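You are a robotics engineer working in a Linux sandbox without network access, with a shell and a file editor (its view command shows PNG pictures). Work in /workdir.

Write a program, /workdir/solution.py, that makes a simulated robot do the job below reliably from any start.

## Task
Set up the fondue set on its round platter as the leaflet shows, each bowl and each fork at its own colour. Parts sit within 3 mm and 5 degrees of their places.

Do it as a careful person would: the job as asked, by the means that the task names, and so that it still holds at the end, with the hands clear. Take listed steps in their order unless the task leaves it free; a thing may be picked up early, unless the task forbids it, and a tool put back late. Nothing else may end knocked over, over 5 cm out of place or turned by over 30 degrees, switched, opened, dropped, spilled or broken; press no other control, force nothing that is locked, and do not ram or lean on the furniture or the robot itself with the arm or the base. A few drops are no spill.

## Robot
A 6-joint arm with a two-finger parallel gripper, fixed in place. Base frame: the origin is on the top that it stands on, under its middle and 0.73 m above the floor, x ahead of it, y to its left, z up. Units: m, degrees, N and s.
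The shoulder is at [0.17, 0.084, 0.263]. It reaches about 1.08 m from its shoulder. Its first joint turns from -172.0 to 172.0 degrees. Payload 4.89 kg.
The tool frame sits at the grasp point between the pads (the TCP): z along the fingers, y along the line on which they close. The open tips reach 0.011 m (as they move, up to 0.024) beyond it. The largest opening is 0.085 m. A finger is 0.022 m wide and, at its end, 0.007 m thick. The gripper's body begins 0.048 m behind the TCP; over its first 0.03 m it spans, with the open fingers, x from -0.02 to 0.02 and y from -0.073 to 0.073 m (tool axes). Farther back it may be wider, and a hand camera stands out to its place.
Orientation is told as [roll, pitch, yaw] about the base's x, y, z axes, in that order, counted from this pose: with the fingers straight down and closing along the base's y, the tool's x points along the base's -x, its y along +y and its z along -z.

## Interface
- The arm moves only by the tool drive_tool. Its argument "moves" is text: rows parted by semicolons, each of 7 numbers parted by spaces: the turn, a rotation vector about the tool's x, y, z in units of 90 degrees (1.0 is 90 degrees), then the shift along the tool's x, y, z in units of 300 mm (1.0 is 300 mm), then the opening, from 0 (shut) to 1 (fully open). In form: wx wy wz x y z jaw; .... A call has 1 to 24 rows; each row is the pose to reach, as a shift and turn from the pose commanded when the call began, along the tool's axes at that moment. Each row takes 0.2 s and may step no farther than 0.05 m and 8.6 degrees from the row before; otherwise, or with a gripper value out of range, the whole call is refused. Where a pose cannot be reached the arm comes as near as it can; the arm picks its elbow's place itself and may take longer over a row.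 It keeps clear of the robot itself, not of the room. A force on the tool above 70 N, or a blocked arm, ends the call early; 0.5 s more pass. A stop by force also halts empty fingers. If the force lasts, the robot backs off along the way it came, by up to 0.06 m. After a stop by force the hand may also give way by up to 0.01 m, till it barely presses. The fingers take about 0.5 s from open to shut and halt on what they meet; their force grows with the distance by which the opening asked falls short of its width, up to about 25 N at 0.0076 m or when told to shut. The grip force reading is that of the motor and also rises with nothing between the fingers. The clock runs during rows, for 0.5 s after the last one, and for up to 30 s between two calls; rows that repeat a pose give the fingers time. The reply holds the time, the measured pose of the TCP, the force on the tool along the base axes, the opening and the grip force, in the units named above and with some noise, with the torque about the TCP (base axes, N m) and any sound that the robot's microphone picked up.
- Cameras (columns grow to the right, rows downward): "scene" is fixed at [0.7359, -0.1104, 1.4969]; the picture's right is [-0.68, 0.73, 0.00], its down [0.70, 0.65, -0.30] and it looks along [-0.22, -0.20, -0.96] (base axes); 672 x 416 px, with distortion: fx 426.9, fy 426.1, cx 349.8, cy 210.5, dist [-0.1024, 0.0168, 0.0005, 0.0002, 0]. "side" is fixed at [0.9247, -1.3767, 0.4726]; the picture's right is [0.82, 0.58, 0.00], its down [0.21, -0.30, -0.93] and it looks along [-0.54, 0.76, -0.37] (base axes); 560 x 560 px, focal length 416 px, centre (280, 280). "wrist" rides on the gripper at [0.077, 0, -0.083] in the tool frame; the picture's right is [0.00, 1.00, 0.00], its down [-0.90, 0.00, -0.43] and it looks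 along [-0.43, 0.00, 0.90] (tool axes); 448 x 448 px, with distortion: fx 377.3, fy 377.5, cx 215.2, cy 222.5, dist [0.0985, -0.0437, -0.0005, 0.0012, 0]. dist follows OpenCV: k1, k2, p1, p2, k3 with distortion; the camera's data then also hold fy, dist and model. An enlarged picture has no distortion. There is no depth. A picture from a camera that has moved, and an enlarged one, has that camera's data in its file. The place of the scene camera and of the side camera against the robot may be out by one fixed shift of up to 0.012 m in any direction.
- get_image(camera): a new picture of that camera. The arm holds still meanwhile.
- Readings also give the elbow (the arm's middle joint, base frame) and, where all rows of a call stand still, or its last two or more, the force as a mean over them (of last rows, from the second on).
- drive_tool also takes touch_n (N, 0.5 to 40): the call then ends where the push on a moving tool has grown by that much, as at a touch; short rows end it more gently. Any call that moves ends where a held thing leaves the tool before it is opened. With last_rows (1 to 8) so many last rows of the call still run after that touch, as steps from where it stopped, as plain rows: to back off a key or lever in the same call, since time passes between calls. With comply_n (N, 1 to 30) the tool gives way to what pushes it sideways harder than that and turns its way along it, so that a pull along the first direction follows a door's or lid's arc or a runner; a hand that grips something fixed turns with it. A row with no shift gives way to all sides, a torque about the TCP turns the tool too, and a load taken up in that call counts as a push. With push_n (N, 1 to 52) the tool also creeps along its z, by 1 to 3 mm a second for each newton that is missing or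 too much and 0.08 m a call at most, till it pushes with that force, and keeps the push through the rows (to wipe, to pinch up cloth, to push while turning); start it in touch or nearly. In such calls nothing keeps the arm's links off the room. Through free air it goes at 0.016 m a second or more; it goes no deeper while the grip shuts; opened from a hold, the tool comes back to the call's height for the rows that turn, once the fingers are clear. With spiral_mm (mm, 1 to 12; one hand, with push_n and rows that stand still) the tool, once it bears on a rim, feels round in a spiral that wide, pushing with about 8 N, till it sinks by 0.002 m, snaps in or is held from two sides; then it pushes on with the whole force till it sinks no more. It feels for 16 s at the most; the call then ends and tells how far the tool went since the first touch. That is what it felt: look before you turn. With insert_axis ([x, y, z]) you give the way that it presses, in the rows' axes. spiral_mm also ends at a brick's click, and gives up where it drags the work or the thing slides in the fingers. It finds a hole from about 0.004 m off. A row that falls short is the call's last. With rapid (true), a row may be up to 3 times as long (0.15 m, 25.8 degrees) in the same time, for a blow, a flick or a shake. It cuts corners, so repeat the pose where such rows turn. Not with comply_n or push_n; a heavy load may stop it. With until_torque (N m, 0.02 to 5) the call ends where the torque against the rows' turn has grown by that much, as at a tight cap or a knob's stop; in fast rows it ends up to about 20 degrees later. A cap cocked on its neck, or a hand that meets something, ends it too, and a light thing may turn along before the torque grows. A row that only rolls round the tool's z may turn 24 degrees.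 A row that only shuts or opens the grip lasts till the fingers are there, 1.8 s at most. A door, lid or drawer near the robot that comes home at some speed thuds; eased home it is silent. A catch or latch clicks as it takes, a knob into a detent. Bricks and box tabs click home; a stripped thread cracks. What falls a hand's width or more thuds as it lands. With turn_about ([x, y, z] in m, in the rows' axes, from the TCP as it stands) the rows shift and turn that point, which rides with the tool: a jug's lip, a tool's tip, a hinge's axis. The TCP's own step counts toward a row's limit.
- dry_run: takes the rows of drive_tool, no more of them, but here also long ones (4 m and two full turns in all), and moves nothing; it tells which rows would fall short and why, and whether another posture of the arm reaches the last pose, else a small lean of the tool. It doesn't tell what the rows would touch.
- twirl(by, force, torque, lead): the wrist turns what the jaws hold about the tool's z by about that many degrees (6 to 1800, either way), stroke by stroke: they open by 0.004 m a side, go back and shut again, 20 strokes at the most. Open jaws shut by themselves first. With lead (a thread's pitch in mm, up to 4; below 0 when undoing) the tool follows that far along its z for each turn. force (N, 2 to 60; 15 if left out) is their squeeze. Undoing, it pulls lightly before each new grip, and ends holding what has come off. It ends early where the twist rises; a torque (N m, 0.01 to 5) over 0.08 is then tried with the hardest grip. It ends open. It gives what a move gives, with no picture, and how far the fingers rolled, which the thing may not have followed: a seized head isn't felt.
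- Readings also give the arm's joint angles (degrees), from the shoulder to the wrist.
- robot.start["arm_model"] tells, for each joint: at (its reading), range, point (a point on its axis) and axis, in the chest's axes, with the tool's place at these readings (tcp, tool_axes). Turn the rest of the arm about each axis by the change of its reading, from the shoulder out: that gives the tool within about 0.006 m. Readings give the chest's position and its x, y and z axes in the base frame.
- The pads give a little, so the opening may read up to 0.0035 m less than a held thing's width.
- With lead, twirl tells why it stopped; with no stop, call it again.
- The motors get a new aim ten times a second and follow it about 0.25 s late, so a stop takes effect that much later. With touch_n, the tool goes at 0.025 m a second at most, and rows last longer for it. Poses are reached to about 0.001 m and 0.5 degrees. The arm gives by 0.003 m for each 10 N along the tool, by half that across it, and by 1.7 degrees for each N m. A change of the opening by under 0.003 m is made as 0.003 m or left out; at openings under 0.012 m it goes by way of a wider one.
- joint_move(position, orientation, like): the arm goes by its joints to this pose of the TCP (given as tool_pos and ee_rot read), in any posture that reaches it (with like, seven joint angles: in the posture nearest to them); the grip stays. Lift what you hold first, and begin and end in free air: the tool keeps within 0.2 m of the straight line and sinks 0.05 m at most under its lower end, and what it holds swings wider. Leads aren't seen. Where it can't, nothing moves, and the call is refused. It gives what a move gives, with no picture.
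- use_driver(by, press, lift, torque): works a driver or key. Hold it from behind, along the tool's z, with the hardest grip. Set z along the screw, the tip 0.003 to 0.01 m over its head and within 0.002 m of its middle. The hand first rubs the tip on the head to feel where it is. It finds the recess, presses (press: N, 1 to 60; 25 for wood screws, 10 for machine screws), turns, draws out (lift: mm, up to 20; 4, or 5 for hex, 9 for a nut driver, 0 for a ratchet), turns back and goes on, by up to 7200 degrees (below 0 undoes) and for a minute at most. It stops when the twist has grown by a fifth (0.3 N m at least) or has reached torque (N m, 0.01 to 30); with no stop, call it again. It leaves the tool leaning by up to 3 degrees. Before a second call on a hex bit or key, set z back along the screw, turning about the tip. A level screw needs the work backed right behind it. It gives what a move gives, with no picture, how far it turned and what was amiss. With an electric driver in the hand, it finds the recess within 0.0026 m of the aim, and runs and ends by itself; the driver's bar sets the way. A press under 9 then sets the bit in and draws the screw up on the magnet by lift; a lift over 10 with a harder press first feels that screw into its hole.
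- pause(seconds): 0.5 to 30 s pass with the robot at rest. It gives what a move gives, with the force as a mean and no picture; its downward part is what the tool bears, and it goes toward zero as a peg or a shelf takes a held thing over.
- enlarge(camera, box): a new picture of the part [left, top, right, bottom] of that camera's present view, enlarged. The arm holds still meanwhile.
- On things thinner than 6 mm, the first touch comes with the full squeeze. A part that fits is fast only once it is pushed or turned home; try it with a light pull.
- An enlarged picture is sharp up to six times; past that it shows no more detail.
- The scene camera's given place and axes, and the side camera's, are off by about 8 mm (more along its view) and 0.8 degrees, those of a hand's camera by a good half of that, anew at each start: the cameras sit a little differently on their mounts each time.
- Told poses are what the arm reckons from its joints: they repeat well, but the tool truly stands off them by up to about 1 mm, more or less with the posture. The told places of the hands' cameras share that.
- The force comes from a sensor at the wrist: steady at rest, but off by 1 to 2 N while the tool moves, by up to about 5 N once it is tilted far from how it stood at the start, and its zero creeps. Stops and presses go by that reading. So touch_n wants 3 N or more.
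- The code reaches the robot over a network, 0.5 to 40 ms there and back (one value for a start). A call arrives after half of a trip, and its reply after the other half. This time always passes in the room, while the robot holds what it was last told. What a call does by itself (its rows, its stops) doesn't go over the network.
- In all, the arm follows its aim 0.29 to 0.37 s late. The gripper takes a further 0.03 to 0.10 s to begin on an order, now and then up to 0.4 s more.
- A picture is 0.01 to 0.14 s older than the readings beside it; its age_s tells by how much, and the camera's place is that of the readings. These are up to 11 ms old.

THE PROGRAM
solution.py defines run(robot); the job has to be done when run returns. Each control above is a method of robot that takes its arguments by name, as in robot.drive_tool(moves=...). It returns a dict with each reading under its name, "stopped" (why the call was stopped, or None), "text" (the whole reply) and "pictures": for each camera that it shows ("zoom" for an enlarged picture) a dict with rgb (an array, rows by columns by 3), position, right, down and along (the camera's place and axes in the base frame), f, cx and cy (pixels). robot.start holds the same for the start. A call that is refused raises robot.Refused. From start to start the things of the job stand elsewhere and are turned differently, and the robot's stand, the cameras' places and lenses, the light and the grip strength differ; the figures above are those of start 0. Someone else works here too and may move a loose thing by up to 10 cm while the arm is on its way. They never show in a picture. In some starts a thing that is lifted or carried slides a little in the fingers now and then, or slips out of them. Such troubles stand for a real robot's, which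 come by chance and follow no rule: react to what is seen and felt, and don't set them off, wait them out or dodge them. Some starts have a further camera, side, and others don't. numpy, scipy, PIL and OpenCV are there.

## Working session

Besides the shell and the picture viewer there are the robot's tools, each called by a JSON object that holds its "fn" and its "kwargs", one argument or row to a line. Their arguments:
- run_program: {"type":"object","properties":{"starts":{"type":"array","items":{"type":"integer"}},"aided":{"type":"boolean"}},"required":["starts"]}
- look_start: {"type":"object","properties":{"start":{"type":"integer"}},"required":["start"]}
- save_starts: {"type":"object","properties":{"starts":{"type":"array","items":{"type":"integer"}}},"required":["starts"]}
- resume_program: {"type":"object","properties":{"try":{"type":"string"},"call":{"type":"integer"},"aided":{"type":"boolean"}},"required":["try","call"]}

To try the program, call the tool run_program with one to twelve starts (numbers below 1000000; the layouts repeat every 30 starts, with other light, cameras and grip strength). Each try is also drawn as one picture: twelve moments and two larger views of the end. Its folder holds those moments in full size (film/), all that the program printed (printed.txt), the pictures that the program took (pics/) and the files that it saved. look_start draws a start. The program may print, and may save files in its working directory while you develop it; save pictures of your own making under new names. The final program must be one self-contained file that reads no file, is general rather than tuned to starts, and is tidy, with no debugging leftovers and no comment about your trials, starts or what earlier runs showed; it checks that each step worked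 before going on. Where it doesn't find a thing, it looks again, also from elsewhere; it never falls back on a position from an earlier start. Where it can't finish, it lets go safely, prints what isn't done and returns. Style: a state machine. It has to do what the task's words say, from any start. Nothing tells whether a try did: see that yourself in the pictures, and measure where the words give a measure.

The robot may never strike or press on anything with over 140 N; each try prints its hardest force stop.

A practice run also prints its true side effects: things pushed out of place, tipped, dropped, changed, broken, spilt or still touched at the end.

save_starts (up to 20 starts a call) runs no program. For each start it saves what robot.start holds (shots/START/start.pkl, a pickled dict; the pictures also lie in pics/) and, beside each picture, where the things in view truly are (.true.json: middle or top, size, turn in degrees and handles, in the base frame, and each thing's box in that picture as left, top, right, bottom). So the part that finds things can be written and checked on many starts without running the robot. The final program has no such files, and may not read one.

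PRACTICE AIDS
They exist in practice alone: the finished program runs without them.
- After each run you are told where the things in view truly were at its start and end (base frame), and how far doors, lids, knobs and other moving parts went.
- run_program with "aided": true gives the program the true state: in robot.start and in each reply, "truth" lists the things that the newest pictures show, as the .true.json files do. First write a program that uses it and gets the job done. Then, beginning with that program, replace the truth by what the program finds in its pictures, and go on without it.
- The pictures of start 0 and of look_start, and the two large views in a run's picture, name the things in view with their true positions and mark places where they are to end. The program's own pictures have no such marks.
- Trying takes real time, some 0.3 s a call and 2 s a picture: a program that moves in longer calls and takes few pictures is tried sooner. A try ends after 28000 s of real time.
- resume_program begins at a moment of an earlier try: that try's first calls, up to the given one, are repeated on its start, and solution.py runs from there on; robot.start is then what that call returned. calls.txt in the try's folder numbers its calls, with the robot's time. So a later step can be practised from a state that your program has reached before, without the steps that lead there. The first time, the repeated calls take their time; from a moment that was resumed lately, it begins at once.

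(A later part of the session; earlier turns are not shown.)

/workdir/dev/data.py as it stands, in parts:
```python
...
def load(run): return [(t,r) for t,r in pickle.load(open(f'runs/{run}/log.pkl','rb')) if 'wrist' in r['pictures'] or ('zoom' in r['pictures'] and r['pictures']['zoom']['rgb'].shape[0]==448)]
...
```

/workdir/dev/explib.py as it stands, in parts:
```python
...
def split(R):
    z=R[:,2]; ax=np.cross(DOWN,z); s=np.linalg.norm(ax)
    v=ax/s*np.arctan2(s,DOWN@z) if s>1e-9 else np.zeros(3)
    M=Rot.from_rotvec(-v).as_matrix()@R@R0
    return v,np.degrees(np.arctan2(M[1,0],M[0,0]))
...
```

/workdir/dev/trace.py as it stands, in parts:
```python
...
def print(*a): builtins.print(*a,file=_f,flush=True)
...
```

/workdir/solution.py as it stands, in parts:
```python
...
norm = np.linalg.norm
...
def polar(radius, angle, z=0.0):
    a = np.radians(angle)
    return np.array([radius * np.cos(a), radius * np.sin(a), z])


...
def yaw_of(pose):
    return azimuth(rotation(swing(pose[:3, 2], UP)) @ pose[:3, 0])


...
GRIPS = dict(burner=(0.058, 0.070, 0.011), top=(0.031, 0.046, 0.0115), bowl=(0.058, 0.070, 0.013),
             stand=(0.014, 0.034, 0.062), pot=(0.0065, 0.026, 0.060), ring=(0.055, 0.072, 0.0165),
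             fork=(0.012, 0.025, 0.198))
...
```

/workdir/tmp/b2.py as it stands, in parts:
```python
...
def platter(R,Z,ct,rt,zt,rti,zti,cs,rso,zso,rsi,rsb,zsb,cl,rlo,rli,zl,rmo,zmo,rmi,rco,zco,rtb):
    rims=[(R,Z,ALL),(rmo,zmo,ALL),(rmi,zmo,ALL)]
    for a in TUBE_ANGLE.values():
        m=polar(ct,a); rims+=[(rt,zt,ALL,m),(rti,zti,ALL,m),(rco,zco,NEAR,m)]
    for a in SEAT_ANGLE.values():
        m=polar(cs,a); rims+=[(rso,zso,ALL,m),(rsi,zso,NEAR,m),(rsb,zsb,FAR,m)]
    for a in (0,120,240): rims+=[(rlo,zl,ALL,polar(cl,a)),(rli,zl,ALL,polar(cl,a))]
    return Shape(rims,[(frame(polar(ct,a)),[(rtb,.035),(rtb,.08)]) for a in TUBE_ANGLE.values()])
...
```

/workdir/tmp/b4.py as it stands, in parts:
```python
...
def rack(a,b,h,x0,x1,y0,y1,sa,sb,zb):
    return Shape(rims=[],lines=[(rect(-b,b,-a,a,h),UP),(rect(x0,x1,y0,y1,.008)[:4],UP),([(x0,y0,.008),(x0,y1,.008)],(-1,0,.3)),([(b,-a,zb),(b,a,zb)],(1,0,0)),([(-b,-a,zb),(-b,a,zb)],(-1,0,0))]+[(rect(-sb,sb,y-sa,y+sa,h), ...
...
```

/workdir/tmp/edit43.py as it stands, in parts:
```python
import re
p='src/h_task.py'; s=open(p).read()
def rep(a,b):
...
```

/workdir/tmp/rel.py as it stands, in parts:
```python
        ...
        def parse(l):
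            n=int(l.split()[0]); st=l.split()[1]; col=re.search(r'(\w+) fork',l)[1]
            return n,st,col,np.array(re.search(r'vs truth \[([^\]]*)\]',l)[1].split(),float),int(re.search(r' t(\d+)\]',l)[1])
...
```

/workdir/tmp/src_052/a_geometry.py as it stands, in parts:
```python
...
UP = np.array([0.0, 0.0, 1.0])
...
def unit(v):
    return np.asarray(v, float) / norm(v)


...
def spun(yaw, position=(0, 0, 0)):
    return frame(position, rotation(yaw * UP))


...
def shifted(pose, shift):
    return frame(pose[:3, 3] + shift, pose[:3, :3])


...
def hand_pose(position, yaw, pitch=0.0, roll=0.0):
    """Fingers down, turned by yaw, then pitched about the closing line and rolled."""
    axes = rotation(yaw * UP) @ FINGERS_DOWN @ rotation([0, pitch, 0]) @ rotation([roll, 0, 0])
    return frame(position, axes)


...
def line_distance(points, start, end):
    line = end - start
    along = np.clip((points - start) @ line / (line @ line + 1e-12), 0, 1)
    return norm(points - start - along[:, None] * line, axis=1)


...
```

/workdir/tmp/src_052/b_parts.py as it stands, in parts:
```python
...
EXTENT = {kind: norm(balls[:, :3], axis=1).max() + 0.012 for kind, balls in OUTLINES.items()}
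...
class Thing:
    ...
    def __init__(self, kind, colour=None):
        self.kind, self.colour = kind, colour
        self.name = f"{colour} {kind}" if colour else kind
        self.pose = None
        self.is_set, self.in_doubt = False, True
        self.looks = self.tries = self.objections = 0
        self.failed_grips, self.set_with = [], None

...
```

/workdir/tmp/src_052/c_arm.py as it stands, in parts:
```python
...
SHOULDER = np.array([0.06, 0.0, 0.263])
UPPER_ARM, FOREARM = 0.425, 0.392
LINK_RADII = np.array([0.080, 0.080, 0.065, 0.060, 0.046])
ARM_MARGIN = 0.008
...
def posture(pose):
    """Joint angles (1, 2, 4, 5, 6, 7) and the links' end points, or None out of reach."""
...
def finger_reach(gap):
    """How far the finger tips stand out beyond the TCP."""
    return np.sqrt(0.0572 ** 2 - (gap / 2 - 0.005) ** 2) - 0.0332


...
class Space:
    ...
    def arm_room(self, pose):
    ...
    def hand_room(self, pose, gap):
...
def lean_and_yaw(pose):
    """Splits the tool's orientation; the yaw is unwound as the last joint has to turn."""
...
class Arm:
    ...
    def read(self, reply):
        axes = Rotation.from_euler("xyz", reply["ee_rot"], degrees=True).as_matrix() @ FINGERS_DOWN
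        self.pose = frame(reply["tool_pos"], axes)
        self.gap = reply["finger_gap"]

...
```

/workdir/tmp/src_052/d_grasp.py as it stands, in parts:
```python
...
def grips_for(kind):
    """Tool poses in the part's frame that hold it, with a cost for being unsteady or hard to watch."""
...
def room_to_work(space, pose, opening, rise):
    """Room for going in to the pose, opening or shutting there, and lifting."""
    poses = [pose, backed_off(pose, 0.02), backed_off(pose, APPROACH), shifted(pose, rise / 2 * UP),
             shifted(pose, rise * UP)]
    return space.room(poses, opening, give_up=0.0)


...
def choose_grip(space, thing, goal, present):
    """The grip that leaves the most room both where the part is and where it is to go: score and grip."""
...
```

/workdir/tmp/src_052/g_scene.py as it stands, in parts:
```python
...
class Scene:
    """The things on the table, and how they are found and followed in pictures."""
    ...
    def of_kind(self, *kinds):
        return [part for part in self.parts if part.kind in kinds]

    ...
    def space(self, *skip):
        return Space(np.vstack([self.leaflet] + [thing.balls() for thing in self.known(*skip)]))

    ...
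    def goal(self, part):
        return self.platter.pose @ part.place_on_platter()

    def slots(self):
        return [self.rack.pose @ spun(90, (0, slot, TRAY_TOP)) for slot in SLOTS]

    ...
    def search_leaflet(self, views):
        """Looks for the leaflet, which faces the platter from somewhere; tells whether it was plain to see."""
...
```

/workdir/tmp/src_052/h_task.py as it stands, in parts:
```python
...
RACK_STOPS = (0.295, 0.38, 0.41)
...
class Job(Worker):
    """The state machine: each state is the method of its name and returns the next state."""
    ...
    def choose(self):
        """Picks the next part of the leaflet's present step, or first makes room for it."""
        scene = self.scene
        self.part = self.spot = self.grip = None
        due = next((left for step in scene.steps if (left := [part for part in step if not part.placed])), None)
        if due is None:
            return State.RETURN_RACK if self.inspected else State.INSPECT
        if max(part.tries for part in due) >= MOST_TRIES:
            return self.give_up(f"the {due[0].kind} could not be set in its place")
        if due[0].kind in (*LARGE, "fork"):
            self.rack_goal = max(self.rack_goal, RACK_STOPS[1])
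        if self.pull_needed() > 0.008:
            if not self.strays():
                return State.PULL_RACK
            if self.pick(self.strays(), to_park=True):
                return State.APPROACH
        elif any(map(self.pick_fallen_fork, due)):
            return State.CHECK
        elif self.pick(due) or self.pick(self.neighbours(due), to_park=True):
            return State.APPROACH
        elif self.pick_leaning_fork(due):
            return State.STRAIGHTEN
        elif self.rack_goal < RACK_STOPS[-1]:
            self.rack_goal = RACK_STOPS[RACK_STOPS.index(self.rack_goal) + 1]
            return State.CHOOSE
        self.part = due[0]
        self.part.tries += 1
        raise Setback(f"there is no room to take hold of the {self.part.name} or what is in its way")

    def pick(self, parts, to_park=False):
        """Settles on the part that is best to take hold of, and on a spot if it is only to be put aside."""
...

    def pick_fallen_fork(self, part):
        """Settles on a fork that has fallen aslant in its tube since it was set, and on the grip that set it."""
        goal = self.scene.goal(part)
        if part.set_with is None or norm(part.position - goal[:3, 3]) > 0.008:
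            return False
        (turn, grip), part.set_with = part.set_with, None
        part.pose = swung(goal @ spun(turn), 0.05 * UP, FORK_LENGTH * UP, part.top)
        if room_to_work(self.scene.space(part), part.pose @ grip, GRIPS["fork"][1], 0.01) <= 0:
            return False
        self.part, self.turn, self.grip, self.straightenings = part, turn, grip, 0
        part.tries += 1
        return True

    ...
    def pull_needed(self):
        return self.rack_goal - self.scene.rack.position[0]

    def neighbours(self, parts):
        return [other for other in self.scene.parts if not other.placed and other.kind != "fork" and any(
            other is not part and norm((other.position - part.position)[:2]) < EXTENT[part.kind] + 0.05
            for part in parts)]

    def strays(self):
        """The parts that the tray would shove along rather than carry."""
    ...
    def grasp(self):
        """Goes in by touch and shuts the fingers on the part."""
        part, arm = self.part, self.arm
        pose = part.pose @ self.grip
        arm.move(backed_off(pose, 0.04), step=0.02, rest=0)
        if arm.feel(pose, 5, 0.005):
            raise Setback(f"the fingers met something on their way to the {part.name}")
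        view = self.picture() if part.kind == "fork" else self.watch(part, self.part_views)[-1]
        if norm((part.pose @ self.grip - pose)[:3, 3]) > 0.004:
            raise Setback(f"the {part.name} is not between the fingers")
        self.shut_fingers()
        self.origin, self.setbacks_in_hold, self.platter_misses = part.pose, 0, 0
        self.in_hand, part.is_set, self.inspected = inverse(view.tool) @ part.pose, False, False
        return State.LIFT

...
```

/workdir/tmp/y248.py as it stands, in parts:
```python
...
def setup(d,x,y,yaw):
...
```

View /workdir/runs/052_start259/film.png

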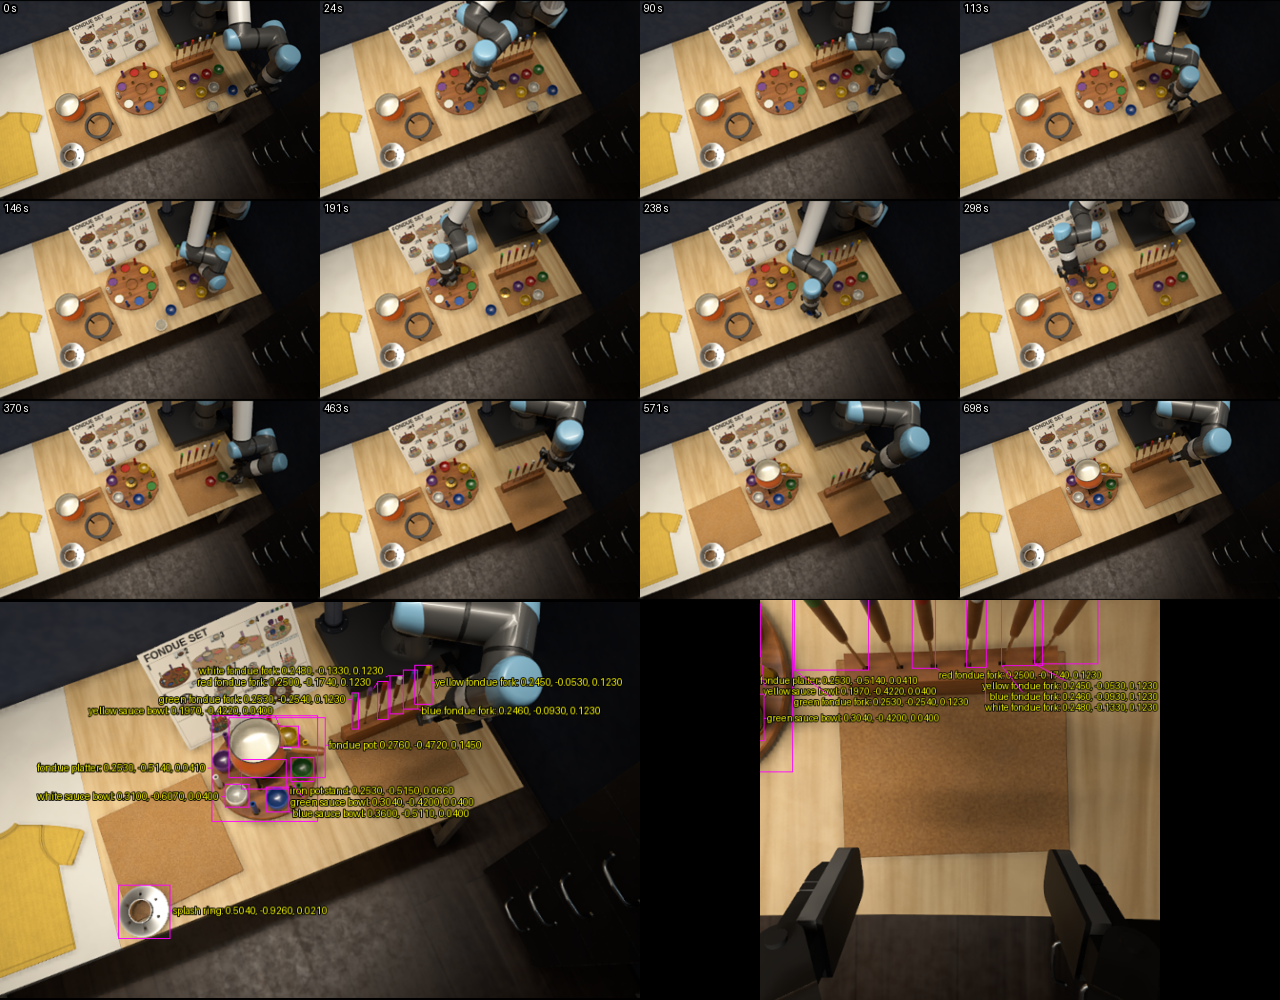

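```bash
cd /workdir; cat > tmp/m052.txt <<'E'
254|310 490 89|310 490|310 491|310 490 89|335 449 60|310 490 -91|202 489|204 425|257 394|314 364|366 397|418 428|418 491|419 554|363 583|309 616
255|288 479 91|288 480|288 479|288 479 90|312 438 61|288 480 -149|180 481|180 418|233 387|289 353|341 385|399 415|396 477|400 540|343 571|287 605
256|303 479 95|303 479|303 479|303 479 94|323 435 65|303 479 95|195 488|191 424|241 390|294 352|349 382|408 407|410 471|418 533|365 567|311 604
257|310 435 93|311 435|311 435|311 435 92|333 393 62|311 436 92|203 439|201 377|253 344|307 309|360 338|418 366|418 430|425 493|369 525|314 561
258|288 479 90|289 480|288 480|288 480 90|311 438 60|287 480 -92|180 479|181 417|234 387|289 353|342 386|398 416|396 480|395 543|342 573|286 606
260|217 485 94|218 485|217 485|217 485 -147|239 443 63|217 485 -146|110 492|102 429|158 395|210 359|266 388|322 415|324 478|332 540|277 575|227 610
261|296 480 90|296 481|297 480|297 481 -150|321 439 59|296 480 91|189 482|184 418|242 388|298 354|350 387|408 417|404 479|408 543|351 574|300 606
262|289 471 89|289 472|288 472|289 472 -31|312 431 59|288 472 88|181 470|183 407|235 377|292 345|345 379|401 410|397 474|399 536|341 565|289 597
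263|321 468 89|321 469|321 468|321 468 -151|345 427 59|320 467 88|213 466|210 403|268 374|325 342|376 375|432 408|428 471|427 534|372 563|320 594
264|254 473 89|254 473|254 473|254 473 88|279 432 59|254 473 88|146 471|149 407|203 378|259 347|311 381|366 413|362 475|363 539|306 568|252 599
265|299 478 89|300 478|300 477|299 478 89|324 437 59|300 478 89|191 477|193 413|247 383|303 352|354 385|412 416|407 479|410 542|352 572|296 603
E
python3 dev/measure.py tmp/m052.txt; (python3 dev/capmeasure.py 052 tmp/m052.txt > tmp/cap052.txt 2>&1 &) 
cat > tmp/r259.py <<'E'
exec(open('tmp/y248.py').read().split("if __name__")[0])
S,cam,P,V,num,end=setup('runs/052_start259',.298,-.476,91)
early=[V(i,.085) for i in range(4,11)]; print('leaflet',S.search_leaflet(early), S.leaflet[:,:3].min(0),S.leaflet[:,:3].max(0))
pickle.dump(S.leaflet,open('tmp/leaf259.pkl','wb'))
E
python3 tmp/r259.py
cat > tmp/r259b.py <<'E'
exec(open('dev/data.py').read())
def scene(rx=.413,plat=(.253,-.514,91),ringat=(.504,-.926,.007,51)):
    S=Scene(); S.leaflet=pickle.load(open('tmp/leaf259.pkl','rb')); S.platter.pose=spun(plat[2],(*plat[:2],0)); S.rack.pose=spun(1,(rx,-.15,0))
    for p in S.parts: p.pose=S.goal(p); p.is_set=True
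    for f,s in zip(S.of_kind('fork'),S.slots()): f.pose=s; f.is_set=False
    ring=S.of_kind('ring')[0]; ring.pose=spun(ringat[3],ringat[:3]); ring.is_set=False
    return S,ring
if __name__=='__main__':
  for rx in (.383,.413):
    S,ring=scene(rx); sp=S.space(ring); n=0
    for grip,cost in grips_for('ring'):
        pose=ring.pose@grip; room=room_to_work(sp,pose,.072,.07)
        if room>-.02:
            rel=[room_to_work(sp,S.goal(ring)@spun(t)@grip,.072,.07) for t in range(0,360,60)]
            print(rx,np.round(lean_and_yaw(pose)[1]),round(cost,2),round(room,4),np.round(rel,3))
    print(rx,choose_grip(sp,ring,S.goal(ring),hand_pose((.4,-.4,.3),0,0))[0])
E
python3 tmp/r259b.py; grep -n "def hand_pose" -A6 src/a_geometry.py
```

```text
254 burner 0.0 top 1.0 stand 0.0/-0.3 pot 1.2/0.7 ring 0.0/-0.3 bowls max 2.1 forks [2.2 2.5 1.7 0.9 0.6]
255 burner 1.0 top 0.0 stand 0.0/-0.9 pot 1.2/0.1 ring 1.0/0.1 bowls max 0.6 forks [1.8 3.  3.2 2.2 3. ]
256 burner 0.0 top 0.0 stand 0.0/-0.8 pot 0.6/0.2 ring 0.0/0.2 bowls max 1.0 forks [2.2 2.2 1.8 1.4 2.4]
257 burner 1.0 top 1.0 stand 1.0/-0.5 pot 0.6/-0.6 ring 1.4/-0.5 bowls max 1.5 forks [2.5 2.6 2.5 3.5 1.6]
258 burner 1.4 top 1.0 stand 1.0/0.1 pot 1.2/0.1 ring 1.4/-1.9 bowls max 1.4 forks [2.  0.8 1.1 2.  2.2]
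260 burner 1.0 top 0.0 stand 0.0/-0.5 pot 0.8/-0.5 ring 0.0/0.5 bowls max 1.1 forks [2.5 0.9 0.6 2.7 2.4]
261 burner 1.0 top 1.0 stand 1.4/-0.4 pot 0.3/-1.4 ring 0.0/0.5 bowls max 1.3 forks [2.7 3.  3.7 2.8 3. ]
262 burner 1.0 top 1.4 stand 1.0/-0.1 pot 2.1/-0.1 ring 1.4/-1.1 bowls max 1.6 forks [1.9 1.1 2.2 2.2 2. ]
263 burner 1.0 top 0.0 stand 0.0/0.1 pot 0.7/0.1 ring 1.4/-0.9 bowls max 1.3 forks [3.4 1.6 1.2 2.  1.4]
264 burner 0.0 top 0.0 stand 0.0/-0.6 pot 0.3/0.4 ring 0.0/-0.6 bowls max 0.9 forks [2.3 2.  1.6 1.8 1.1]
265 burner 1.0 top 1.4 stand 0.0/-0.3 pot 0.3/-0.3 ring 1.0/-0.3 bowls max 1.3 forks [2.2 2.5 3.4 2.9 1.6]
forks mean 2.12 sd 0.74 max 3.7, over 3: 7 of 55
leaflet True [-0.1  -0.72  0.  ] [ 0.11 -0.28  0.26]
0.383 -inf
0.413 -inf
87:def hand_pose(position, yaw, pitch=0.0, roll=0.0):
88-    """Fingers down, turned by yaw, then pitched about the closing line and rolled."""
89-    axes = rotation(yaw * UP) @ FINGERS_DOWN @ rotation([0, pitch, 0]) @ rotation([roll, 0, 0])
90-    return frame(position, axes)
91-
92-
93-def circle(radius, count, centre=(0, 0, 0), start=0.0):
```

```bash
cd /workdir; cat > tmp/r259c.py <<'E'
exec(open('tmp/r259b.py').read().split("if __name__")[0])
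def bend_of(pose):
    tcp, z = pose[:3, 3], pose[:3, 2]; wrist = tcp - 0.242 * z - SHOULDER
    j1 = np.arctan2(wrist[1], wrist[0]) - np.arcsin(0.134 / np.hypot(*wrist[:2])); ahead = np.array([np.cos(j1), np.sin(j1), 0])
    link = unit(z[2] * -ahead + (z @ ahead) * UP); k = wrist - 0.1 * link; out, up = k @ ahead, k[2]
    return (out ** 2 + up ** 2 - UPPER_ARM ** 2 - FOREARM ** 2) / (2 * UPPER_ARM * FOREARM), np.hypot(out,up), np.degrees(j1)
S,ring=scene(); sp=S.space(ring)
for pitch in (45,52,56,60,64,68,72,-45,-52,-60):
    lean=np.radians(pitch); h=.0165+finger_reach(.055)*np.cos(lean)+.011*abs(np.sin(lean))
    best=min(((bend_of(ring.pose@hand_pose(h*UP,y,pitch)),y) for y in range(0,360,3)))
    pose=ring.pose@hand_pose(h*UP,best[1],pitch)
    print(pitch,round(h,4),np.round(best[0],3),best[1]+51,'hand',round(sp.hand_room(pose,.072),3),'arm',round(sp.arm_room(pose),3),'lifted',np.round(bend_of(shifted(pose,.07*UP)),3),round(room_to_work(sp,pose,.072,.07),3))
print(UPPER_ARM+FOREARM)
E
python3 tmp/r259c.py; grep -h "splash ring" -r runs/*/  --include=*.txt -l 2>/dev/null | head -3; sed -n 175,257p src/c_arm.py; cat tmp/cap052.txt
```

```text
45 0.038 [  0.84   0.78 -74.26] 120 hand 0.032 arm -1.0 lifted [  0.8    0.78 -74.26] -1.0
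52 0.0371 [  0.81   0.78 -74.59] 120 hand 0.031 arm -1.0 lifted [  0.76   0.77 -74.59] -1.0
56 0.0365 [  0.81   0.78 -74.05] 117 hand 0.031 arm -1.0 lifted [  0.75   0.77 -74.05] -1.0
60 0.0357 [  0.81   0.78 -74.17] 117 hand 0.028 arm -1.0 lifted [  0.75   0.76 -74.17] -1.0
64 0.0349 [  0.83   0.78 -74.28] 117 hand 0.021 arm -1.0 lifted [  0.76   0.77 -74.28] -1.0
68 0.034 [  0.85   0.79 -74.38] 117 hand 0.014 arm -1.0 lifted [  0.77   0.77 -74.38] -1.0
72 0.033 [  0.88   0.79 -74.46] 117 hand 0.006 arm -1.0 lifted [  0.79   0.77 -74.46] -1.0
-45 0.038 [  0.84   0.78 -74.26] 300 hand 0.028 arm -0.05 lifted [  0.8    0.78 -74.26] -0.05
-52 0.0371 [  0.81   0.78 -74.59] 300 hand 0.012 arm -0.069 lifted [  0.76   0.77 -74.59] -0.069
-60 0.0357 [  0.81   0.78 -74.17] 297 hand -0.005 arm -0.087 lifted [  0.75   0.76 -74.17] -0.087
0.817
                if not np.allclose(pose, corners[-1], atol=1e-4):
                    corners.append(pose)
            if all(max(space.room([pose], gap, load), -0.03)
                   >= min(wanted, *(room - 0.002 + 15 * wanted * norm(pose[:3, 3] - at) for at, room in ends))
                   for pose in along_way(corners, 0.015, 5.0)):
                return corners[1:]
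    return None


# ------------------------------------------------------------------ driving the arm

class Setback(Exception):
    """A step did not go as planned."""


class Arm:
    """Drives the tool by absolute poses and keeps track of the pose last commanded."""

    def __init__(self, robot):
        self.robot = robot
        self.read(robot.start)
        self.aim = self.pose
        self.opening = min(self.gap, FULL_OPENING)

    def read(self, reply):
        axes = Rotation.from_euler("xyz", reply["ee_rot"], degrees=True).as_matrix() @ FINGERS_DOWN
        self.pose = frame(reply["tool_pos"], axes)
        self.gap = reply["finger_gap"]

    def correct_aim(self):
        """Stops by touch leave the commanded pose a little unsure; the reading at rest helps to restore it."""
        self.aim = shifted(self.aim, 0.3 * (self.pose - self.aim)[:3, 3])

    def send(self, poses, **options):
        steps = [inverse(self.aim) @ pose for pose in poses]
        rows = [[*rotation_vector(step[:3, :3]) / 90, *step[:3, 3] / 0.3, self.opening / FULL_OPENING]
                for step in steps]
        reply = self.robot.drive_tool(moves=";".join(" ".join(f"{value:.5f}" for value in row) for row in rows),
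                                      **options)
        self.read(reply)
        return reply

    def step_back(self, passed):
        """Goes back from the limit of the arm's reach to the last pose that it passed before."""
        nearest = np.argmin([norm(pose - self.pose) for pose in passed])
        self.aim, back = self.pose, passed[max(nearest - 1, 0)]
        self.send(between(self.aim, back)[:22] + [back])

    def drive(self, poses, **options):
        """Runs through the poses, one to a row; tells whether a touch ended it early."""
        while poses:
            back = self.aim[:3, :3].T
            batch = list(itertools.takewhile(lambda pose: np.trace(back @ pose[:3, :3]) > -0.9, poses[:24]))
            poses = poses[len(batch):]
            reply = self.send(batch, **options)
            stopped, fell_short = reply["stopped"], "out of reach" in reply["text"]
            if stopped and "row's line" in stopped:
                line = batch[-1][:3, 3] - self.aim[:3, 3]
                done = (self.pose[:3, 3] - self.aim[:3, 3]) @ line / (line @ line + 1e-12)
                self.aim = shifted(self.aim, done * line)
                return True
            if fell_short:
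                self.step_back([self.aim, *batch])
            if stopped or fell_short or norm(batch[-1][:3, 3] - self.pose[:3, 3]) > 0.015:
                self.aim = self.pose
                raise Setback(stopped or "the arm fell short")
            self.aim = batch[-1]
        return False

    def move(self, *corners, step=0.045, turn=8.0, rest=2, **options):
        poses = along_way([self.aim, *corners], step, turn) or [self.aim]
        return self.drive(poses + poses[-1:] * rest, **options)

    def shift(self, shift, step=0.02):
        self.move(shifted(self.aim, shift), step=step)

    def feel(self, pose, force=3.0, step=0.003):
        """Creeps toward the pose; tells whether it met something on the way."""
        return self.move(pose, step=step, rest=0, touch_n=force)

    def set_opening(self, opening):
        self.opening = float(np.clip(opening, 0, FULL_OPENING))
        self.drive([self.aim] * 3)
254 re:n5 c3.9 m2.1 t0.9 pu:n6 c1.3 m0.9 t0.2 wh:n6 c1.5 m0.9 t0.3 bl:n5 c1.5 m0.9 t0.3 ye:n9 c3.3 m2.2 t0.6 gr:n3 c3.0 m2.0 t0.6
255 re:n7 c3.3 m2.2 t0.6 pu:n6 c1.6 m1.1 t0.3 wh:n4 c4.0 m2.9 t0.6 bl:n12 c3.9 m2.1 t0.9 ye:n5 c3.3 m1.8 t0.8 gr:n17 c4.1 m1.9 t1.1
256 re:n2 c3.1 m2.8 t0.2 pu:n2 c1.5 m1.6 t0.3 wh:n4 c1.5 m1.8 t0.2 bl:n2 c1.5 m1.1 t0.2 ye:n11 c1.8 m1.5 t0.4 gr:n7 c1.9 m1.8 t0.2
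257 re:n5 c3.3 m3.1 t0.2 pu:n5 c3.1 m2.2 t0.5 wh:n3 c3.0 m2.7 t0.2 bl:n9 c3.2 m1.8 t0.8 ye:n6 c3.2 m1.8 t0.8 gr:n4 c1.7 m1.2 t0.3
```

```bash
cd /workdir; cat > tmp/r259d.py <<'E'
exec(open('tmp/r259b.py').read().split("if __name__")[0])
def raw(pose):
    tcp, x, y, z = pose[:3, 3], pose[:3, 0], pose[:3, 1], pose[:3, 2]
    wrist = tcp - 0.242 * z - SHOULDER
    j1 = np.arctan2(wrist[1], wrist[0]) - np.arcsin(0.134 / np.hypot(*wrist[:2]))
    ahead = np.array([np.cos(j1), np.sin(j1), 0]); side = np.array([-ahead[1], ahead[0], 0])
    link = unit(z[2] * -ahead + (z @ ahead) * UP); knuckle = wrist - 0.1 * link
    out, up = knuckle @ ahead, knuckle[2]
    bend = (out ** 2 + up ** 2 - UPPER_ARM ** 2 - FOREARM ** 2) / (2 * UPPER_ARM * FOREARM)
    j4 = np.arccos(min(bend,1)); j2 = np.arctan2(out, up) - np.arctan2(FOREARM * np.sin(j4), UPPER_ARM + FOREARM * bend)
    j5 = j2 + j4 + np.arctan2(link[2], link @ ahead)
    return round(bend,3), np.round(np.degrees([j1, j2, j4, j5, np.arccos(z @ side), np.arctan2(y @ link, -x @ link)]))
def detail(sp,pose):
    f=posture(pose)
    if f is None: return None
    o=[]
    for (start,end),radius in zip(f[1],LINK_RADII):
        gaps=line_distance(sp.points,start,end)-sp.radii; i=gaps.argmin()
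        o.append((round(gaps[i]-radius-ARM_MARGIN,3),np.round(sp.points[i],2).tolist()))
    return min(o)
for rx in (.413,.45):
  S,ring=scene(rx); sp=S.space(ring)
  for pitch in (35,45,52,60,-35,-45):
    lean=np.radians(pitch); h=.0165+finger_reach(.055)*np.cos(lean)+.011*abs(np.sin(lean))
    for y in np.arange(72,170,8)+(180 if pitch<0 else 0):
        pose=hand_pose(ring.position+h*UP,y,pitch); r=raw(pose)
        if r[0]<1: print(rx,pitch,y,*r,detail(sp,pose),round(room_to_work(sp,pose,.072,.07),3))
  break
E
python3 tmp/r259d.py; python3 - <<'E'
import pickle
import glob
s=pickle.load(open(sorted(glob.glob('/workdir/shots/*/start.pkl'))[0],'rb')); print([j['range'] for j in s['arm_model']['joints']] if 'joints' in s['arm_model'] else s['arm_model'])
E
```

```text
0.413 35 88 0.993 [ -69.   92.    7.  132.  103. -161.] None -1.0
0.413 35 96 0.957 [ -70.   87.   17.  138.   98. -168.] None -1.0
0.413 35 104 0.932 [ -71.   85.   21.  141.   93. -176.] None -1.0
0.413 35 112 0.917 [-72.  84.  23. 143.  87. 176.] None -1.0
0.413 35 120 0.914 [-74.  84.  24. 142.  82. 169.] None -1.0
0.413 35 128 0.923 [-75.  84.  23. 140.  77. 161.] (np.float64(-0.028), [0.24, -0.58, 0.19]) -0.028
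0.413 35 136 0.942 [-76.  86.  20. 136.  72. 153.] (np.float64(-0.027), [0.23, -0.57, 0.19]) -0.027
0.413 35 144 0.973 [-77.  88.  13. 129.  68. 145.] None -1.0
0.413 45 80 0.986 [ -67.   93.   10.  143.  113. -155.] None -1.0
0.413 45 88 0.932 [ -68.   88.   21.  152.  107. -163.] (np.float64(-0.065), [0.29, -0.56, 0.19]) -0.065
0.413 45 96 0.889 [ -69.   85.   27.  157.  100. -170.] None -1.0
0.413 45 104 0.858 [ -71.   84.   31.  160.   93. -176.] None -1.0
0.413 45 112 0.84 [-73.  83.  33. 161.  87. 177.] None -1.0
0.413 45 120 0.836 [-74.  83.  33. 160.  80. 170.] None -1.0
0.413 45 128 0.845 [-76.  83.  32. 158.  73. 163.] (np.float64(-0.045), [0.23, -0.57, 0.19]) -0.045
0.413 45 136 0.867 [-77.  84.  30. 154.  67. 155.] (np.float64(-0.039), [0.22, -0.57, 0.19]) -0.039
0.413 45 144 0.901 [-78.  85.  26. 147.  61. 147.] (np.float64(-0.035), [0.21, -0.56, 0.19]) -0.035
0.413 45 152 0.947 [-80.  88.  19. 139.  56. 138.] (np.float64(-0.035), [0.2, -0.55, 0.19]) -0.035
0.413 52 80 0.979 [ -66.   94.   12.  153.  116. -157.] None -1.0
0.413 52 88 0.919 [ -67.   89.   23.  162.  109. -164.] (np.float64(-0.084), [0.3, -0.56, 0.19]) -0.084
0.413 52 96 0.871 [ -69.   87.   29.  167.  102. -171.] None -1.0
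0.413 52 104 0.836 [ -71.   85.   33.  170.   94. -177.] None -1.0
0.413 52 112 0.816 [-73.  84.  35. 171.  86. 177.] None -1.0
0.413 52 120 0.811 [-75.  84.  36. 171.  79. 171.] None -1.0
0.413 52 128 0.821 [-76.  84.  35. 168.  71. 164.] (np.float64(-0.062), [0.22, -0.57, 0.19]) -0.062
0.413 52 136 0.845 [-78.  85.  32. 164.  64. 158.] (np.float64(-0.053), [0.21, -0.56, 0.19]) -0.053
0.413 52 144 0.881 [-79.  87.  28. 158.  57. 150.] (np.float64(-0.045), [0.2, -0.55, 0.19]) -0.045
0.413 52 152 0.929 [-81.  89.  22. 149.  51. 141.] (np.float64(-0.041), [0.19, -0.54, 0.19]) -0.041
0.413 52 160 0.988 [-81.  94.   9. 135.  46. 131.] None -1.0
0.413 60 88 0.935 [ -67.   93.   21.  171.  112. -167.] (np.float64(-0.087), [0.28, -0.49, 0.19]) -0.087
0.413 60 96 0.88 [ -69.   90.   28.  177.  103. -172.] None -1.0
0.413 60 104 0.841 [ -71.   88.   33.  181.   94. -177.] None -1.0
0.413 60 112 0.819 [-73.  87.  35. 182.  86. 178.] None -1.0
0.413 60 120 0.814 [-75.  87.  36. 181.  77. 172.] None -1.0
0.413 60 128 0.826 [-77.  87.  34. 179.  69. 167.] (np.float64(-0.08), [0.2, -0.55, 0.19]) -0.08
0.413 60 136 0.853 [-79.  88.  31. 175.  60. 161.] (np.float64(-0.067), [0.19, -0.54, 0.19]) -0.067
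0.413 60 144 0.894 [-80.  90.  27. 168.  53. 154.] (np.float64(-0.054), [0.19, -0.53, 0.19]) -0.054
0.413 60 152 0.944 [-82.  93.  19. 158.  46. 146.] (np.float64(-0.046), [0.19, -0.53, 0.17]) -0.046
0.413 -35 268 0.993 [-69.  92.   7. 132. 103.  19.] None -1.0
0.413 -35 276 0.957 [-70.  87.  17. 138.  98.  12.] (np.float64(-0.042), [0.27, -0.58, 0.19]) -0.042
0.413 -35 284 0.932 [-71.  85.  21. 141.  93.   4.] (np.float64(-0.036), [0.26, -0.58, 0.19]) -0.036
0.413 -35 292 0.917 [-72.  84.  23. 143.  87.  -4.] (np.float64(-0.033), [0.25, -0.58, 0.19]) -0.033
0.413 -35 300 0.914 [-74.  84.  24. 142.  82. -11.] (np.float64(-0.03), [0.25, -0.58, 0.19]) -0.03
0.413 -35 308 0.923 [-75.  84.  23. 140.  77. -19.] (np.float64(-0.028), [0.24, -0.58, 0.19]) -0.028
0.413 -35 316 0.942 [-76.  86.  20. 136.  72. -27.] (np.float64(-0.027), [0.23, -0.57, 0.19]) -0.027
0.413 -35 324 0.973 [-77.  88.  13. 129.  68. -35.] None -1.0
0.413 -45 260 0.986 [-67.  93.  10. 143. 113.  25.] None -1.0
0.413 -45 268 0.932 [-68.  88.  21. 152. 107.  17.] (np.float64(-0.065), [0.29, -0.56, 0.19]) -0.065
0.413 -45 276 0.889 [-69.  85.  27. 157. 100.  10.] (np.float64(-0.06), [0.28, -0.57, 0.19]) -0.06
0.413 -45 284 0.858 [-71.  84.  31. 160.  93.   4.] (np.float64(-0.057), [0.27, -0.58, 0.19]) -0.057
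0.413 -45 292 0.84 [-73.  83.  33. 161.  87.  -3.] (np.float64(-0.054), [0.25, -0.58, 0.19]) -0.054
0.413 -45 300 0.836 [-74.  83.  33. 160.  80. -10.] (np.float64(-0.05), [0.24, -0.58, 0.19]) -0.05
0.413 -45 308 0.845 [-76.  83.  32. 158.  73. -17.] (np.float64(-0.045), [0.23, -0.57, 0.19]) -0.045
0.413 -45 316 0.867 [-77.  84.  30. 154.  67. -25.] (np.float64(-0.039), [0.22, -0.57, 0.19]) -0.039
0.413 -45 324 0.901 [-78.  85.  26. 147.  61. -33.] (np.float64(-0.035), [0.21, -0.56, 0.19]) -0.035
0.413 -45 332 0.947 [-80.  88.  19. 139.  56. -42.] (np.float64(-0.035), [0.2, -0.55, 0.19]) -0.035
{'at': [-52.36, 14.72, 0.0, 90.45, 105.15, 89.95, -52.39], 'range': [[-170.0, 170.0], [-95.0, 112.0], [0.0, 0.0], [2.0, 164.0], [-66.0, 273.0], [-170.0, 170.0], [-175.0, 175.0]], 'point': [[0.06, 0.0, 0.0], [0.1693, 0.0843, 0.0], [0.1693, 0.0843, 0.0], [0.1315, -0.0812, 0.4111], [0.3625, -0.3808, 0.3085], [0.4631, -0.3033, 0.3085], [0.5242, -0.3824, 0.2084]], 'axis': [[0.0, 0.0, 1.0], [0.7919, 0.6106, 0.0], [0.0, 0.0, 0.0], [0.7919, 0.6106, 0.0], [-0.7919, -0.6106, 0.0], [-0.6106, 0.7919, 0.0004], [0.0005, 0.0008, -1.0]], 'slides': [False, False, False, False, False, False, False], 'tcp': [0.5243, -0.3823, 0.0664], 'tool_axes': [[-1.0, -0.0004, -0.0005], [-0.0004, 1.0, 0.0008], [0.0005, 0.0008, -1.0]]}
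```

```bash
cd /workdir; python3 - <<'E'
p='src/h_task.py'; s=open(p).read()
s=s.replace('''        elif self.pick(due) or self.pick(self.neighbours(due), to_park=True):
''','''        elif self.pick_ring_early(due) or self.pick(due) or self.pick(self.neighbours(due), to_park=True):
''')
s=s.replace('''        if self.pull_needed() > 0.008:
            if not self.strays():''','''        if due[0].kind == "pot" and self.room_at_ring_later() <= 0:
            self.rack_goal = RACK_STOPS[-1]
        if self.pull_needed() > 0.008:
            if not self.strays():''')
s=s.replace('''    def pick_fallen_fork(self, part):
''','''    def room_at_ring_later(self):
        """The room that there will be for taking the ring once the pot is on its stand."""
        scene, (pot, ring) = self.scene, self.scene.of_kind("pot", "ring")
        was, pot.pose = pot.pose, scene.goal(pot)
        space, pot.pose = scene.space(ring), was
        grip = choose_grip(space, ring, scene.goal(ring), self.arm.aim)[1]
        return 0.0 if grip is None else room_to_work(space, ring.pose @ grip, GRIPS["ring"][1], 0.07)

    def pick_ring_early(self, due):
        """Settles on bringing the ring toward where the stand was, if the pot would bar the arm's way to it."""
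        stand, pot, ring = self.scene.of_kind("stand", "pot", "ring")
        if pot not in due or ring.placed or ring.tries > 1 or self.room_at_ring_later() > 0.006:
            return False
        space = self.scene.space(ring)
        for place in np.linspace(stand.taken_from, ring.position, 7)[:4]:
            spot = spun(yaw_of(ring.pose), place)
            is_clear = (norm((space.points - place)[:, :2], axis=1) - space.radii).min() > EXTENT["ring"]
            if is_clear and choose_grip(space, ring, spot, self.arm.aim)[1] is not None:
                self.part, self.spot = ring, spot
                ring.tries += 1
                return True
        return False

    def pick_fallen_fork(self, part):
''')
s=s.replace('''        self.origin, self.setbacks_in_hold, self.platter_misses = part.pose, 0, 0
''','''        self.origin, self.setbacks_in_hold, self.platter_misses = part.pose, 0, 0
        part.taken_from = part.position if part.taken_from is None else part.taken_from
''')
open(p,'w').write(s)
p='src/b_parts.py'; s=open(p).read()
s=s.replace("self.failed_grips, self.set_with = [], None","self.failed_grips, self.set_with, self.taken_from = [], None, None")
open(p,'w').write(s)
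E
python3 dev/build.py; awk 'length>120' solution.py
cat > tmp/r259e.py <<'E'
exec(open('tmp/r259b.py').read().split("if __name__")[0])
import time,types
print(EXTENT['ring'])
L={259:((.253,-.514,91),(.43,-.74),(.262,-.812,97),(.504,-.926)),'259 unmoved':((.298,-.476,91),(.43,-.74),(.262,-.812,97),(.504,-.926)),
254:((.31,-.49,89),(.423,-.734),(.208,-.878,115),(.461,-.919)),255:((.288,-.479,91),(.42,-.729),(.207,-.805,180),(.429,-.919)),256:((.303,-.479,95),(.44,-.749),(.173,-.89,-156),(.425,-.909)),
257:((.31,-.435,93),(.43,-.681),(.14,-.74,-174),(.457,-.878)),258:((.288,-.479,90),(.43,-.731),(.211,-.874,105),(.47,-.916)),260:((.217,-.485,94),(.431,-.721),(.186,-.868,177),(.438,-.932)),
261:((.296,-.48,90),(.478,-.736),(.254,-.806,-89),(.404,-.929)),262:((.289,-.471,89),(.489,-.732),(.169,-.856,-116),(.456,-.926)),263:((.321,-.468,89),(.479,-.738),(.278,-.816,94),(.443,-.907)),
264:((.254,-.473,89),(.383,-.759),(.122,-.829,180),(.379,-.92)),265:((.299,-.478,89),(.431,-.741),(.215,-.874,-3),(.438,-.901))}
for k,(pl,st,po,ri) in L.items():
    row=[]
    for rx in (.383,.413):
        S,ring=scene(rx,pl,(*ri,.008,0)); stand,pot=S.of_kind('stand','pot'); pot.is_set=False; pot.pose=spun(po[2],np.array([*po[:2],.008])-polar(.048,po[2])); stand.taken_from=np.array([*st,.008])
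        w=Job.__new__(Job); w.scene=S; w.arm=types.SimpleNamespace(aim=hand_pose((.3,-.45,.3),0,0)); w.spot=None
        t=time.time(); r=w.room_at_ring_later(); t=time.time()-t; e=w.pick_ring_early([pot]); after=None
        if e: ring.pose=w.spot; after=round(w.room_at_ring_later(),3),choose_grip(S.space(pot),pot,S.goal(pot),w.arm.aim)[1] is not None
        row.append((rx,round(r,3),e,None if w.spot is None else np.round(w.spot[:2,3],3).tolist(),after,round(t,1)))
    print(k,*row,flush=True)
E
python3 tmp/r259e.py | sed 's/np.float64//g'; cat tmp/cap052.txt
```

```text
0.0775133574166368
254 re:n5 c3.9 m2.1 t0.9 pu:n6 c1.3 m0.9 t0.2 wh:n6 c1.5 m0.9 t0.3 bl:n5 c1.5 m0.9 t0.3 ye:n9 c3.3 m2.2 t0.6 gr:n3 c3.0 m2.0 t0.6
255 re:n7 c3.3 m2.2 t0.6 pu:n6 c1.6 m1.1 t0.3 wh:n4 c4.0 m2.9 t0.6 bl:n12 c3.9 m2.1 t0.9 ye:n5 c3.3 m1.8 t0.8 gr:n17 c4.1 m1.9 t1.1
256 re:n2 c3.1 m2.8 t0.2 pu:n2 c1.5 m1.6 t0.3 wh:n4 c1.5 m1.8 t0.2 bl:n2 c1.5 m1.1 t0.2 ye:n11 c1.8 m1.5 t0.4 gr:n7 c1.9 m1.8 t0.2
257 re:n5 c3.3 m3.1 t0.2 pu:n5 c3.1 m2.2 t0.5 wh:n3 c3.0 m2.7 t0.2 bl:n9 c3.2 m1.8 t0.8 ye:n6 c3.2 m1.8 t0.8 gr:n4 c1.7 m1.2 t0.3
258 re:n3 c3.3 m2.0 t0.7 pu:n6 c3.6 m2.4 t0.6 wh:n2 c2.8 m2.5 t0.3 bl:n4 c3.3 m2.6 t0.4 ye:n10 c1.6 m0.9 t0.4 gr:n21 c2.0 m1.4 t0.4
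260 re:n11 c3.8 m3.0 t0.4 pu:n9 c3.4 m2.2 t0.7 wh:n7 c3.5 m2.6 t0.5 bl:n5 c3.8 m1.9 t1.0 ye:n20 c1.3 m1.0 t0.2 gr:n14 c0.9 m0.4 t0.6
261 re:n2 c3.9 m1.8 t1.1 pu:n3 c3.4 m2.2 t0.6 wh:n3 c3.8 m2.2 t0.8 bl:n4 c3.6 m2.3 t0.7 ye:n21 c3.3 m2.3 t0.5 gr:n26 c4.2 m2.3 t1.0
262 re:n26 c3.9 m3.6 t0.2 pu:n5 c0.2 m0.4 t0.2 wh:n4 c3.1 m1.8 t0.7 bl:n3 c3.4 m2.2 t0.6 ye:n2 c1.3 m1.0 t0.2 gr:n2 c3.1 m1.8 t0.8
263 re:n10 c3.5 m1.0 t1.7 pu:n6 c3.7 m2.1 t0.8 wh:n4 c3.7 m2.0 t0.8 bl:n5 c1.4 m1.6 t0.4 ye:n4 c2.1 m1.6 t0.4 gr:n3 c2.0 m1.5 t0.3
264 re:n3 c3.1 m2.6 t0.3 pu:n6 c1.5 m1.6 t0.2 wh:n4 c1.3 m0.7 t0.3 bl:n6 c2.1 m1.0 t0.5 ye:n7 c3.0 m2.2 t0.4 gr:n5 c2.1 m1.5 t0.3
265 re:n2 c3.1 m2.3 t0.4 pu:n5 c3.2 m1.4 t0.9 wh:n4 c1.6 m1.7 t0.1 bl:n4 c3.3 m1.9 t0.7 ye:n5 c1.4 m1.2 t0.3 gr:n4 c2.9 m1.6 t0.6
Traceback (most recent call last):
  File "/workdir/tmp/r259e.py", line 13, in <module>
    w=Job.__new__(Job); w.scene=S; w.arm=types.SimpleNamespace(aim=hand_pose((.3,-.45,.3),0,0)); w.spot=None
      ^^^
NameError: name 'Job' is not defined
```

```bash
cd /workdir; head -12 dev/data.py; sed -i "s/^import time,types/import time,types,enum; exec(open('src\/h_task.py').read())/" tmp/r259e.py; python3 tmp/r259e.py | sed 's/np.float64//g'; grep -n "drive_tool\|get_image" runs/052_start259/calls.txt | awk '$2>395 && $2<470' | head -5; wc -l runs/052_start259/calls.txt
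```

```text
import pickle,glob,sys,time
sys.path.insert(0,'dev')
for f in sorted(glob.glob('src/[a-g]_*.py')): exec(compile(open(f).read(),f,'exec'))
from mont import mont
np.set_printoptions(suppress=True,precision=2,linewidth=160)
NAMES={'burner':'spirit burner','top':'burner top','stand':'iron pot stand','pot':'fondue pot','ring':'splash ring','platter':'fondue platter'}
TH=dict(burner=.03,top=.023,bowl=.036,stand=.088,pot=.085,ring=.028,fork=.23,platter=.082)
RUNS=['014_start16']+[f'016_start{s}' for s in (31,32,35,38,39,44)]
def load(run): return [(t,r) for t,r in pickle.load(open(f'runs/{run}/log.pkl','rb')) if 'wrist' in r['pictures'] or ('zoom' in r['pictures'] and r['pictures']['zoom']['rgb'].shape[0]==448)]
def mkview(r,cam):
    p=list(r['pictures'].values())[0]
    if cam.mount is None: cam.mount=inverse(r['tool'])@told_pose(p)
0.0775133574166368
259 (0.383, 0.0, True, [0.43, -0.74], ((0.034), True), 0.1) (0.413, 0.0, True, [0.43, -0.74], ((0.034), True), 0.1)
259 unmoved (0.383, (0.008), False, None, None, 0.1) (0.413, (0.008), False, None, None, 0.1)
254 (0.383, (0.027), False, None, None, 0.3) (0.413, (0.027), False, None, None, 0.3)
255 (0.383, (0.012), False, None, None, 0.3) (0.413, (0.012), False, None, None, 0.4)
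256 (0.383, (0.014), False, None, None, 0.3) (0.413, (0.014), False, None, None, 0.4)
257 (0.383, (0.026), False, None, None, 0.5) (0.413, (0.034), False, None, None, 0.5)
258 (0.383, (0.015), False, None, None, 0.2) (0.413, (0.015), False, None, None, 0.3)
260 (0.383, (0.007), False, None, None, 0.2) (0.413, (0.007), False, None, None, 0.2)
261 (0.383, (0.013), False, None, None, 0.3) (0.413, (0.013), False, None, None, 0.3)
262 (0.383, (0.017), False, None, None, 0.3) (0.413, (0.017), False, None, None, 0.2)
263 (0.383, (0.019), False, None, None, 0.3) (0.413, (0.019), False, None, None, 0.4)
264 (0.383, (0.018), False, None, None, 0.4) (0.413, (0.018), False, None, None, 0.3)
265 (0.383, (0.013), False, None, None, 0.4) (0.413, (0.013), False, None, None, 0.3)
244:244 396.5 s drive_tool
245:245 396.5 s get_image
246:246 401.7 s drive_tool
247:247 401.7 s get_image
248:248 406.5 s drive_tool
425 runs/052_start259/calls.txt
```

```bash
cd /workdir; sed -i 's/self.room_at_ring_later() > 0.006/self.room_at_ring_later() > 0.01/' src/h_task.py; python3 dev/build.py; awk 'length>120' solution.py; python3 -c "import ast;ast.parse(open('solution.py').read())"; cp solution.py tmp/solution_053.py; rm -rf tmp/src_053; cp -r src tmp/src_053; diff tmp/solution_052.py solution.py
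```

```text
192c192
<         self.failed_grips, self.set_with = [], None
---
>         self.failed_grips, self.set_with, self.taken_from = [], None, None
1663a1664,1665
>         if due[0].kind == "pot" and self.room_at_ring_later() <= 0:
>             self.rack_goal = RACK_STOPS[-1]
1671c1673
<         elif self.pick(due) or self.pick(self.neighbours(due), to_park=True):
---
>         elif self.pick_ring_early(due) or self.pick(due) or self.pick(self.neighbours(due), to_park=True):
1696a1699,1721
>     def room_at_ring_later(self):
>         """The room that there will be for taking the ring once the pot is on its stand."""
>         scene, (pot, ring) = self.scene, self.scene.of_kind("pot", "ring")
>         was, pot.pose = pot.pose, scene.goal(pot)
>         space, pot.pose = scene.space(ring), was
>         grip = choose_grip(space, ring, scene.goal(ring), self.arm.aim)[1]
>         return 0.0 if grip is None else room_to_work(space, ring.pose @ grip, GRIPS["ring"][1], 0.07)
> 
>     def pick_ring_early(self, due):
>         """Settles on bringing the ring toward where the stand was, if the pot would bar the arm's way to it."""
>         stand, pot, ring = self.scene.of_kind("stand", "pot", "ring")
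>         if pot not in due or ring.placed or ring.tries > 1 or self.room_at_ring_later() > 0.01:
>             return False
>         space = self.scene.space(ring)
>         for place in np.linspace(stand.taken_from, ring.position, 7)[:4]:
>             spot = spun(yaw_of(ring.pose), place)
>             is_clear = (norm((space.points - place)[:, :2], axis=1) - space.radii).min() > EXTENT["ring"]
>             if is_clear and choose_grip(space, ring, spot, self.arm.aim)[1] is not None:
>                 self.part, self.spot = ring, spot
>                 ring.tries += 1
>                 return True
>         return False
> 
1824a1850
>         part.taken_from = part.position if part.taken_from is None else part.taken_from
```

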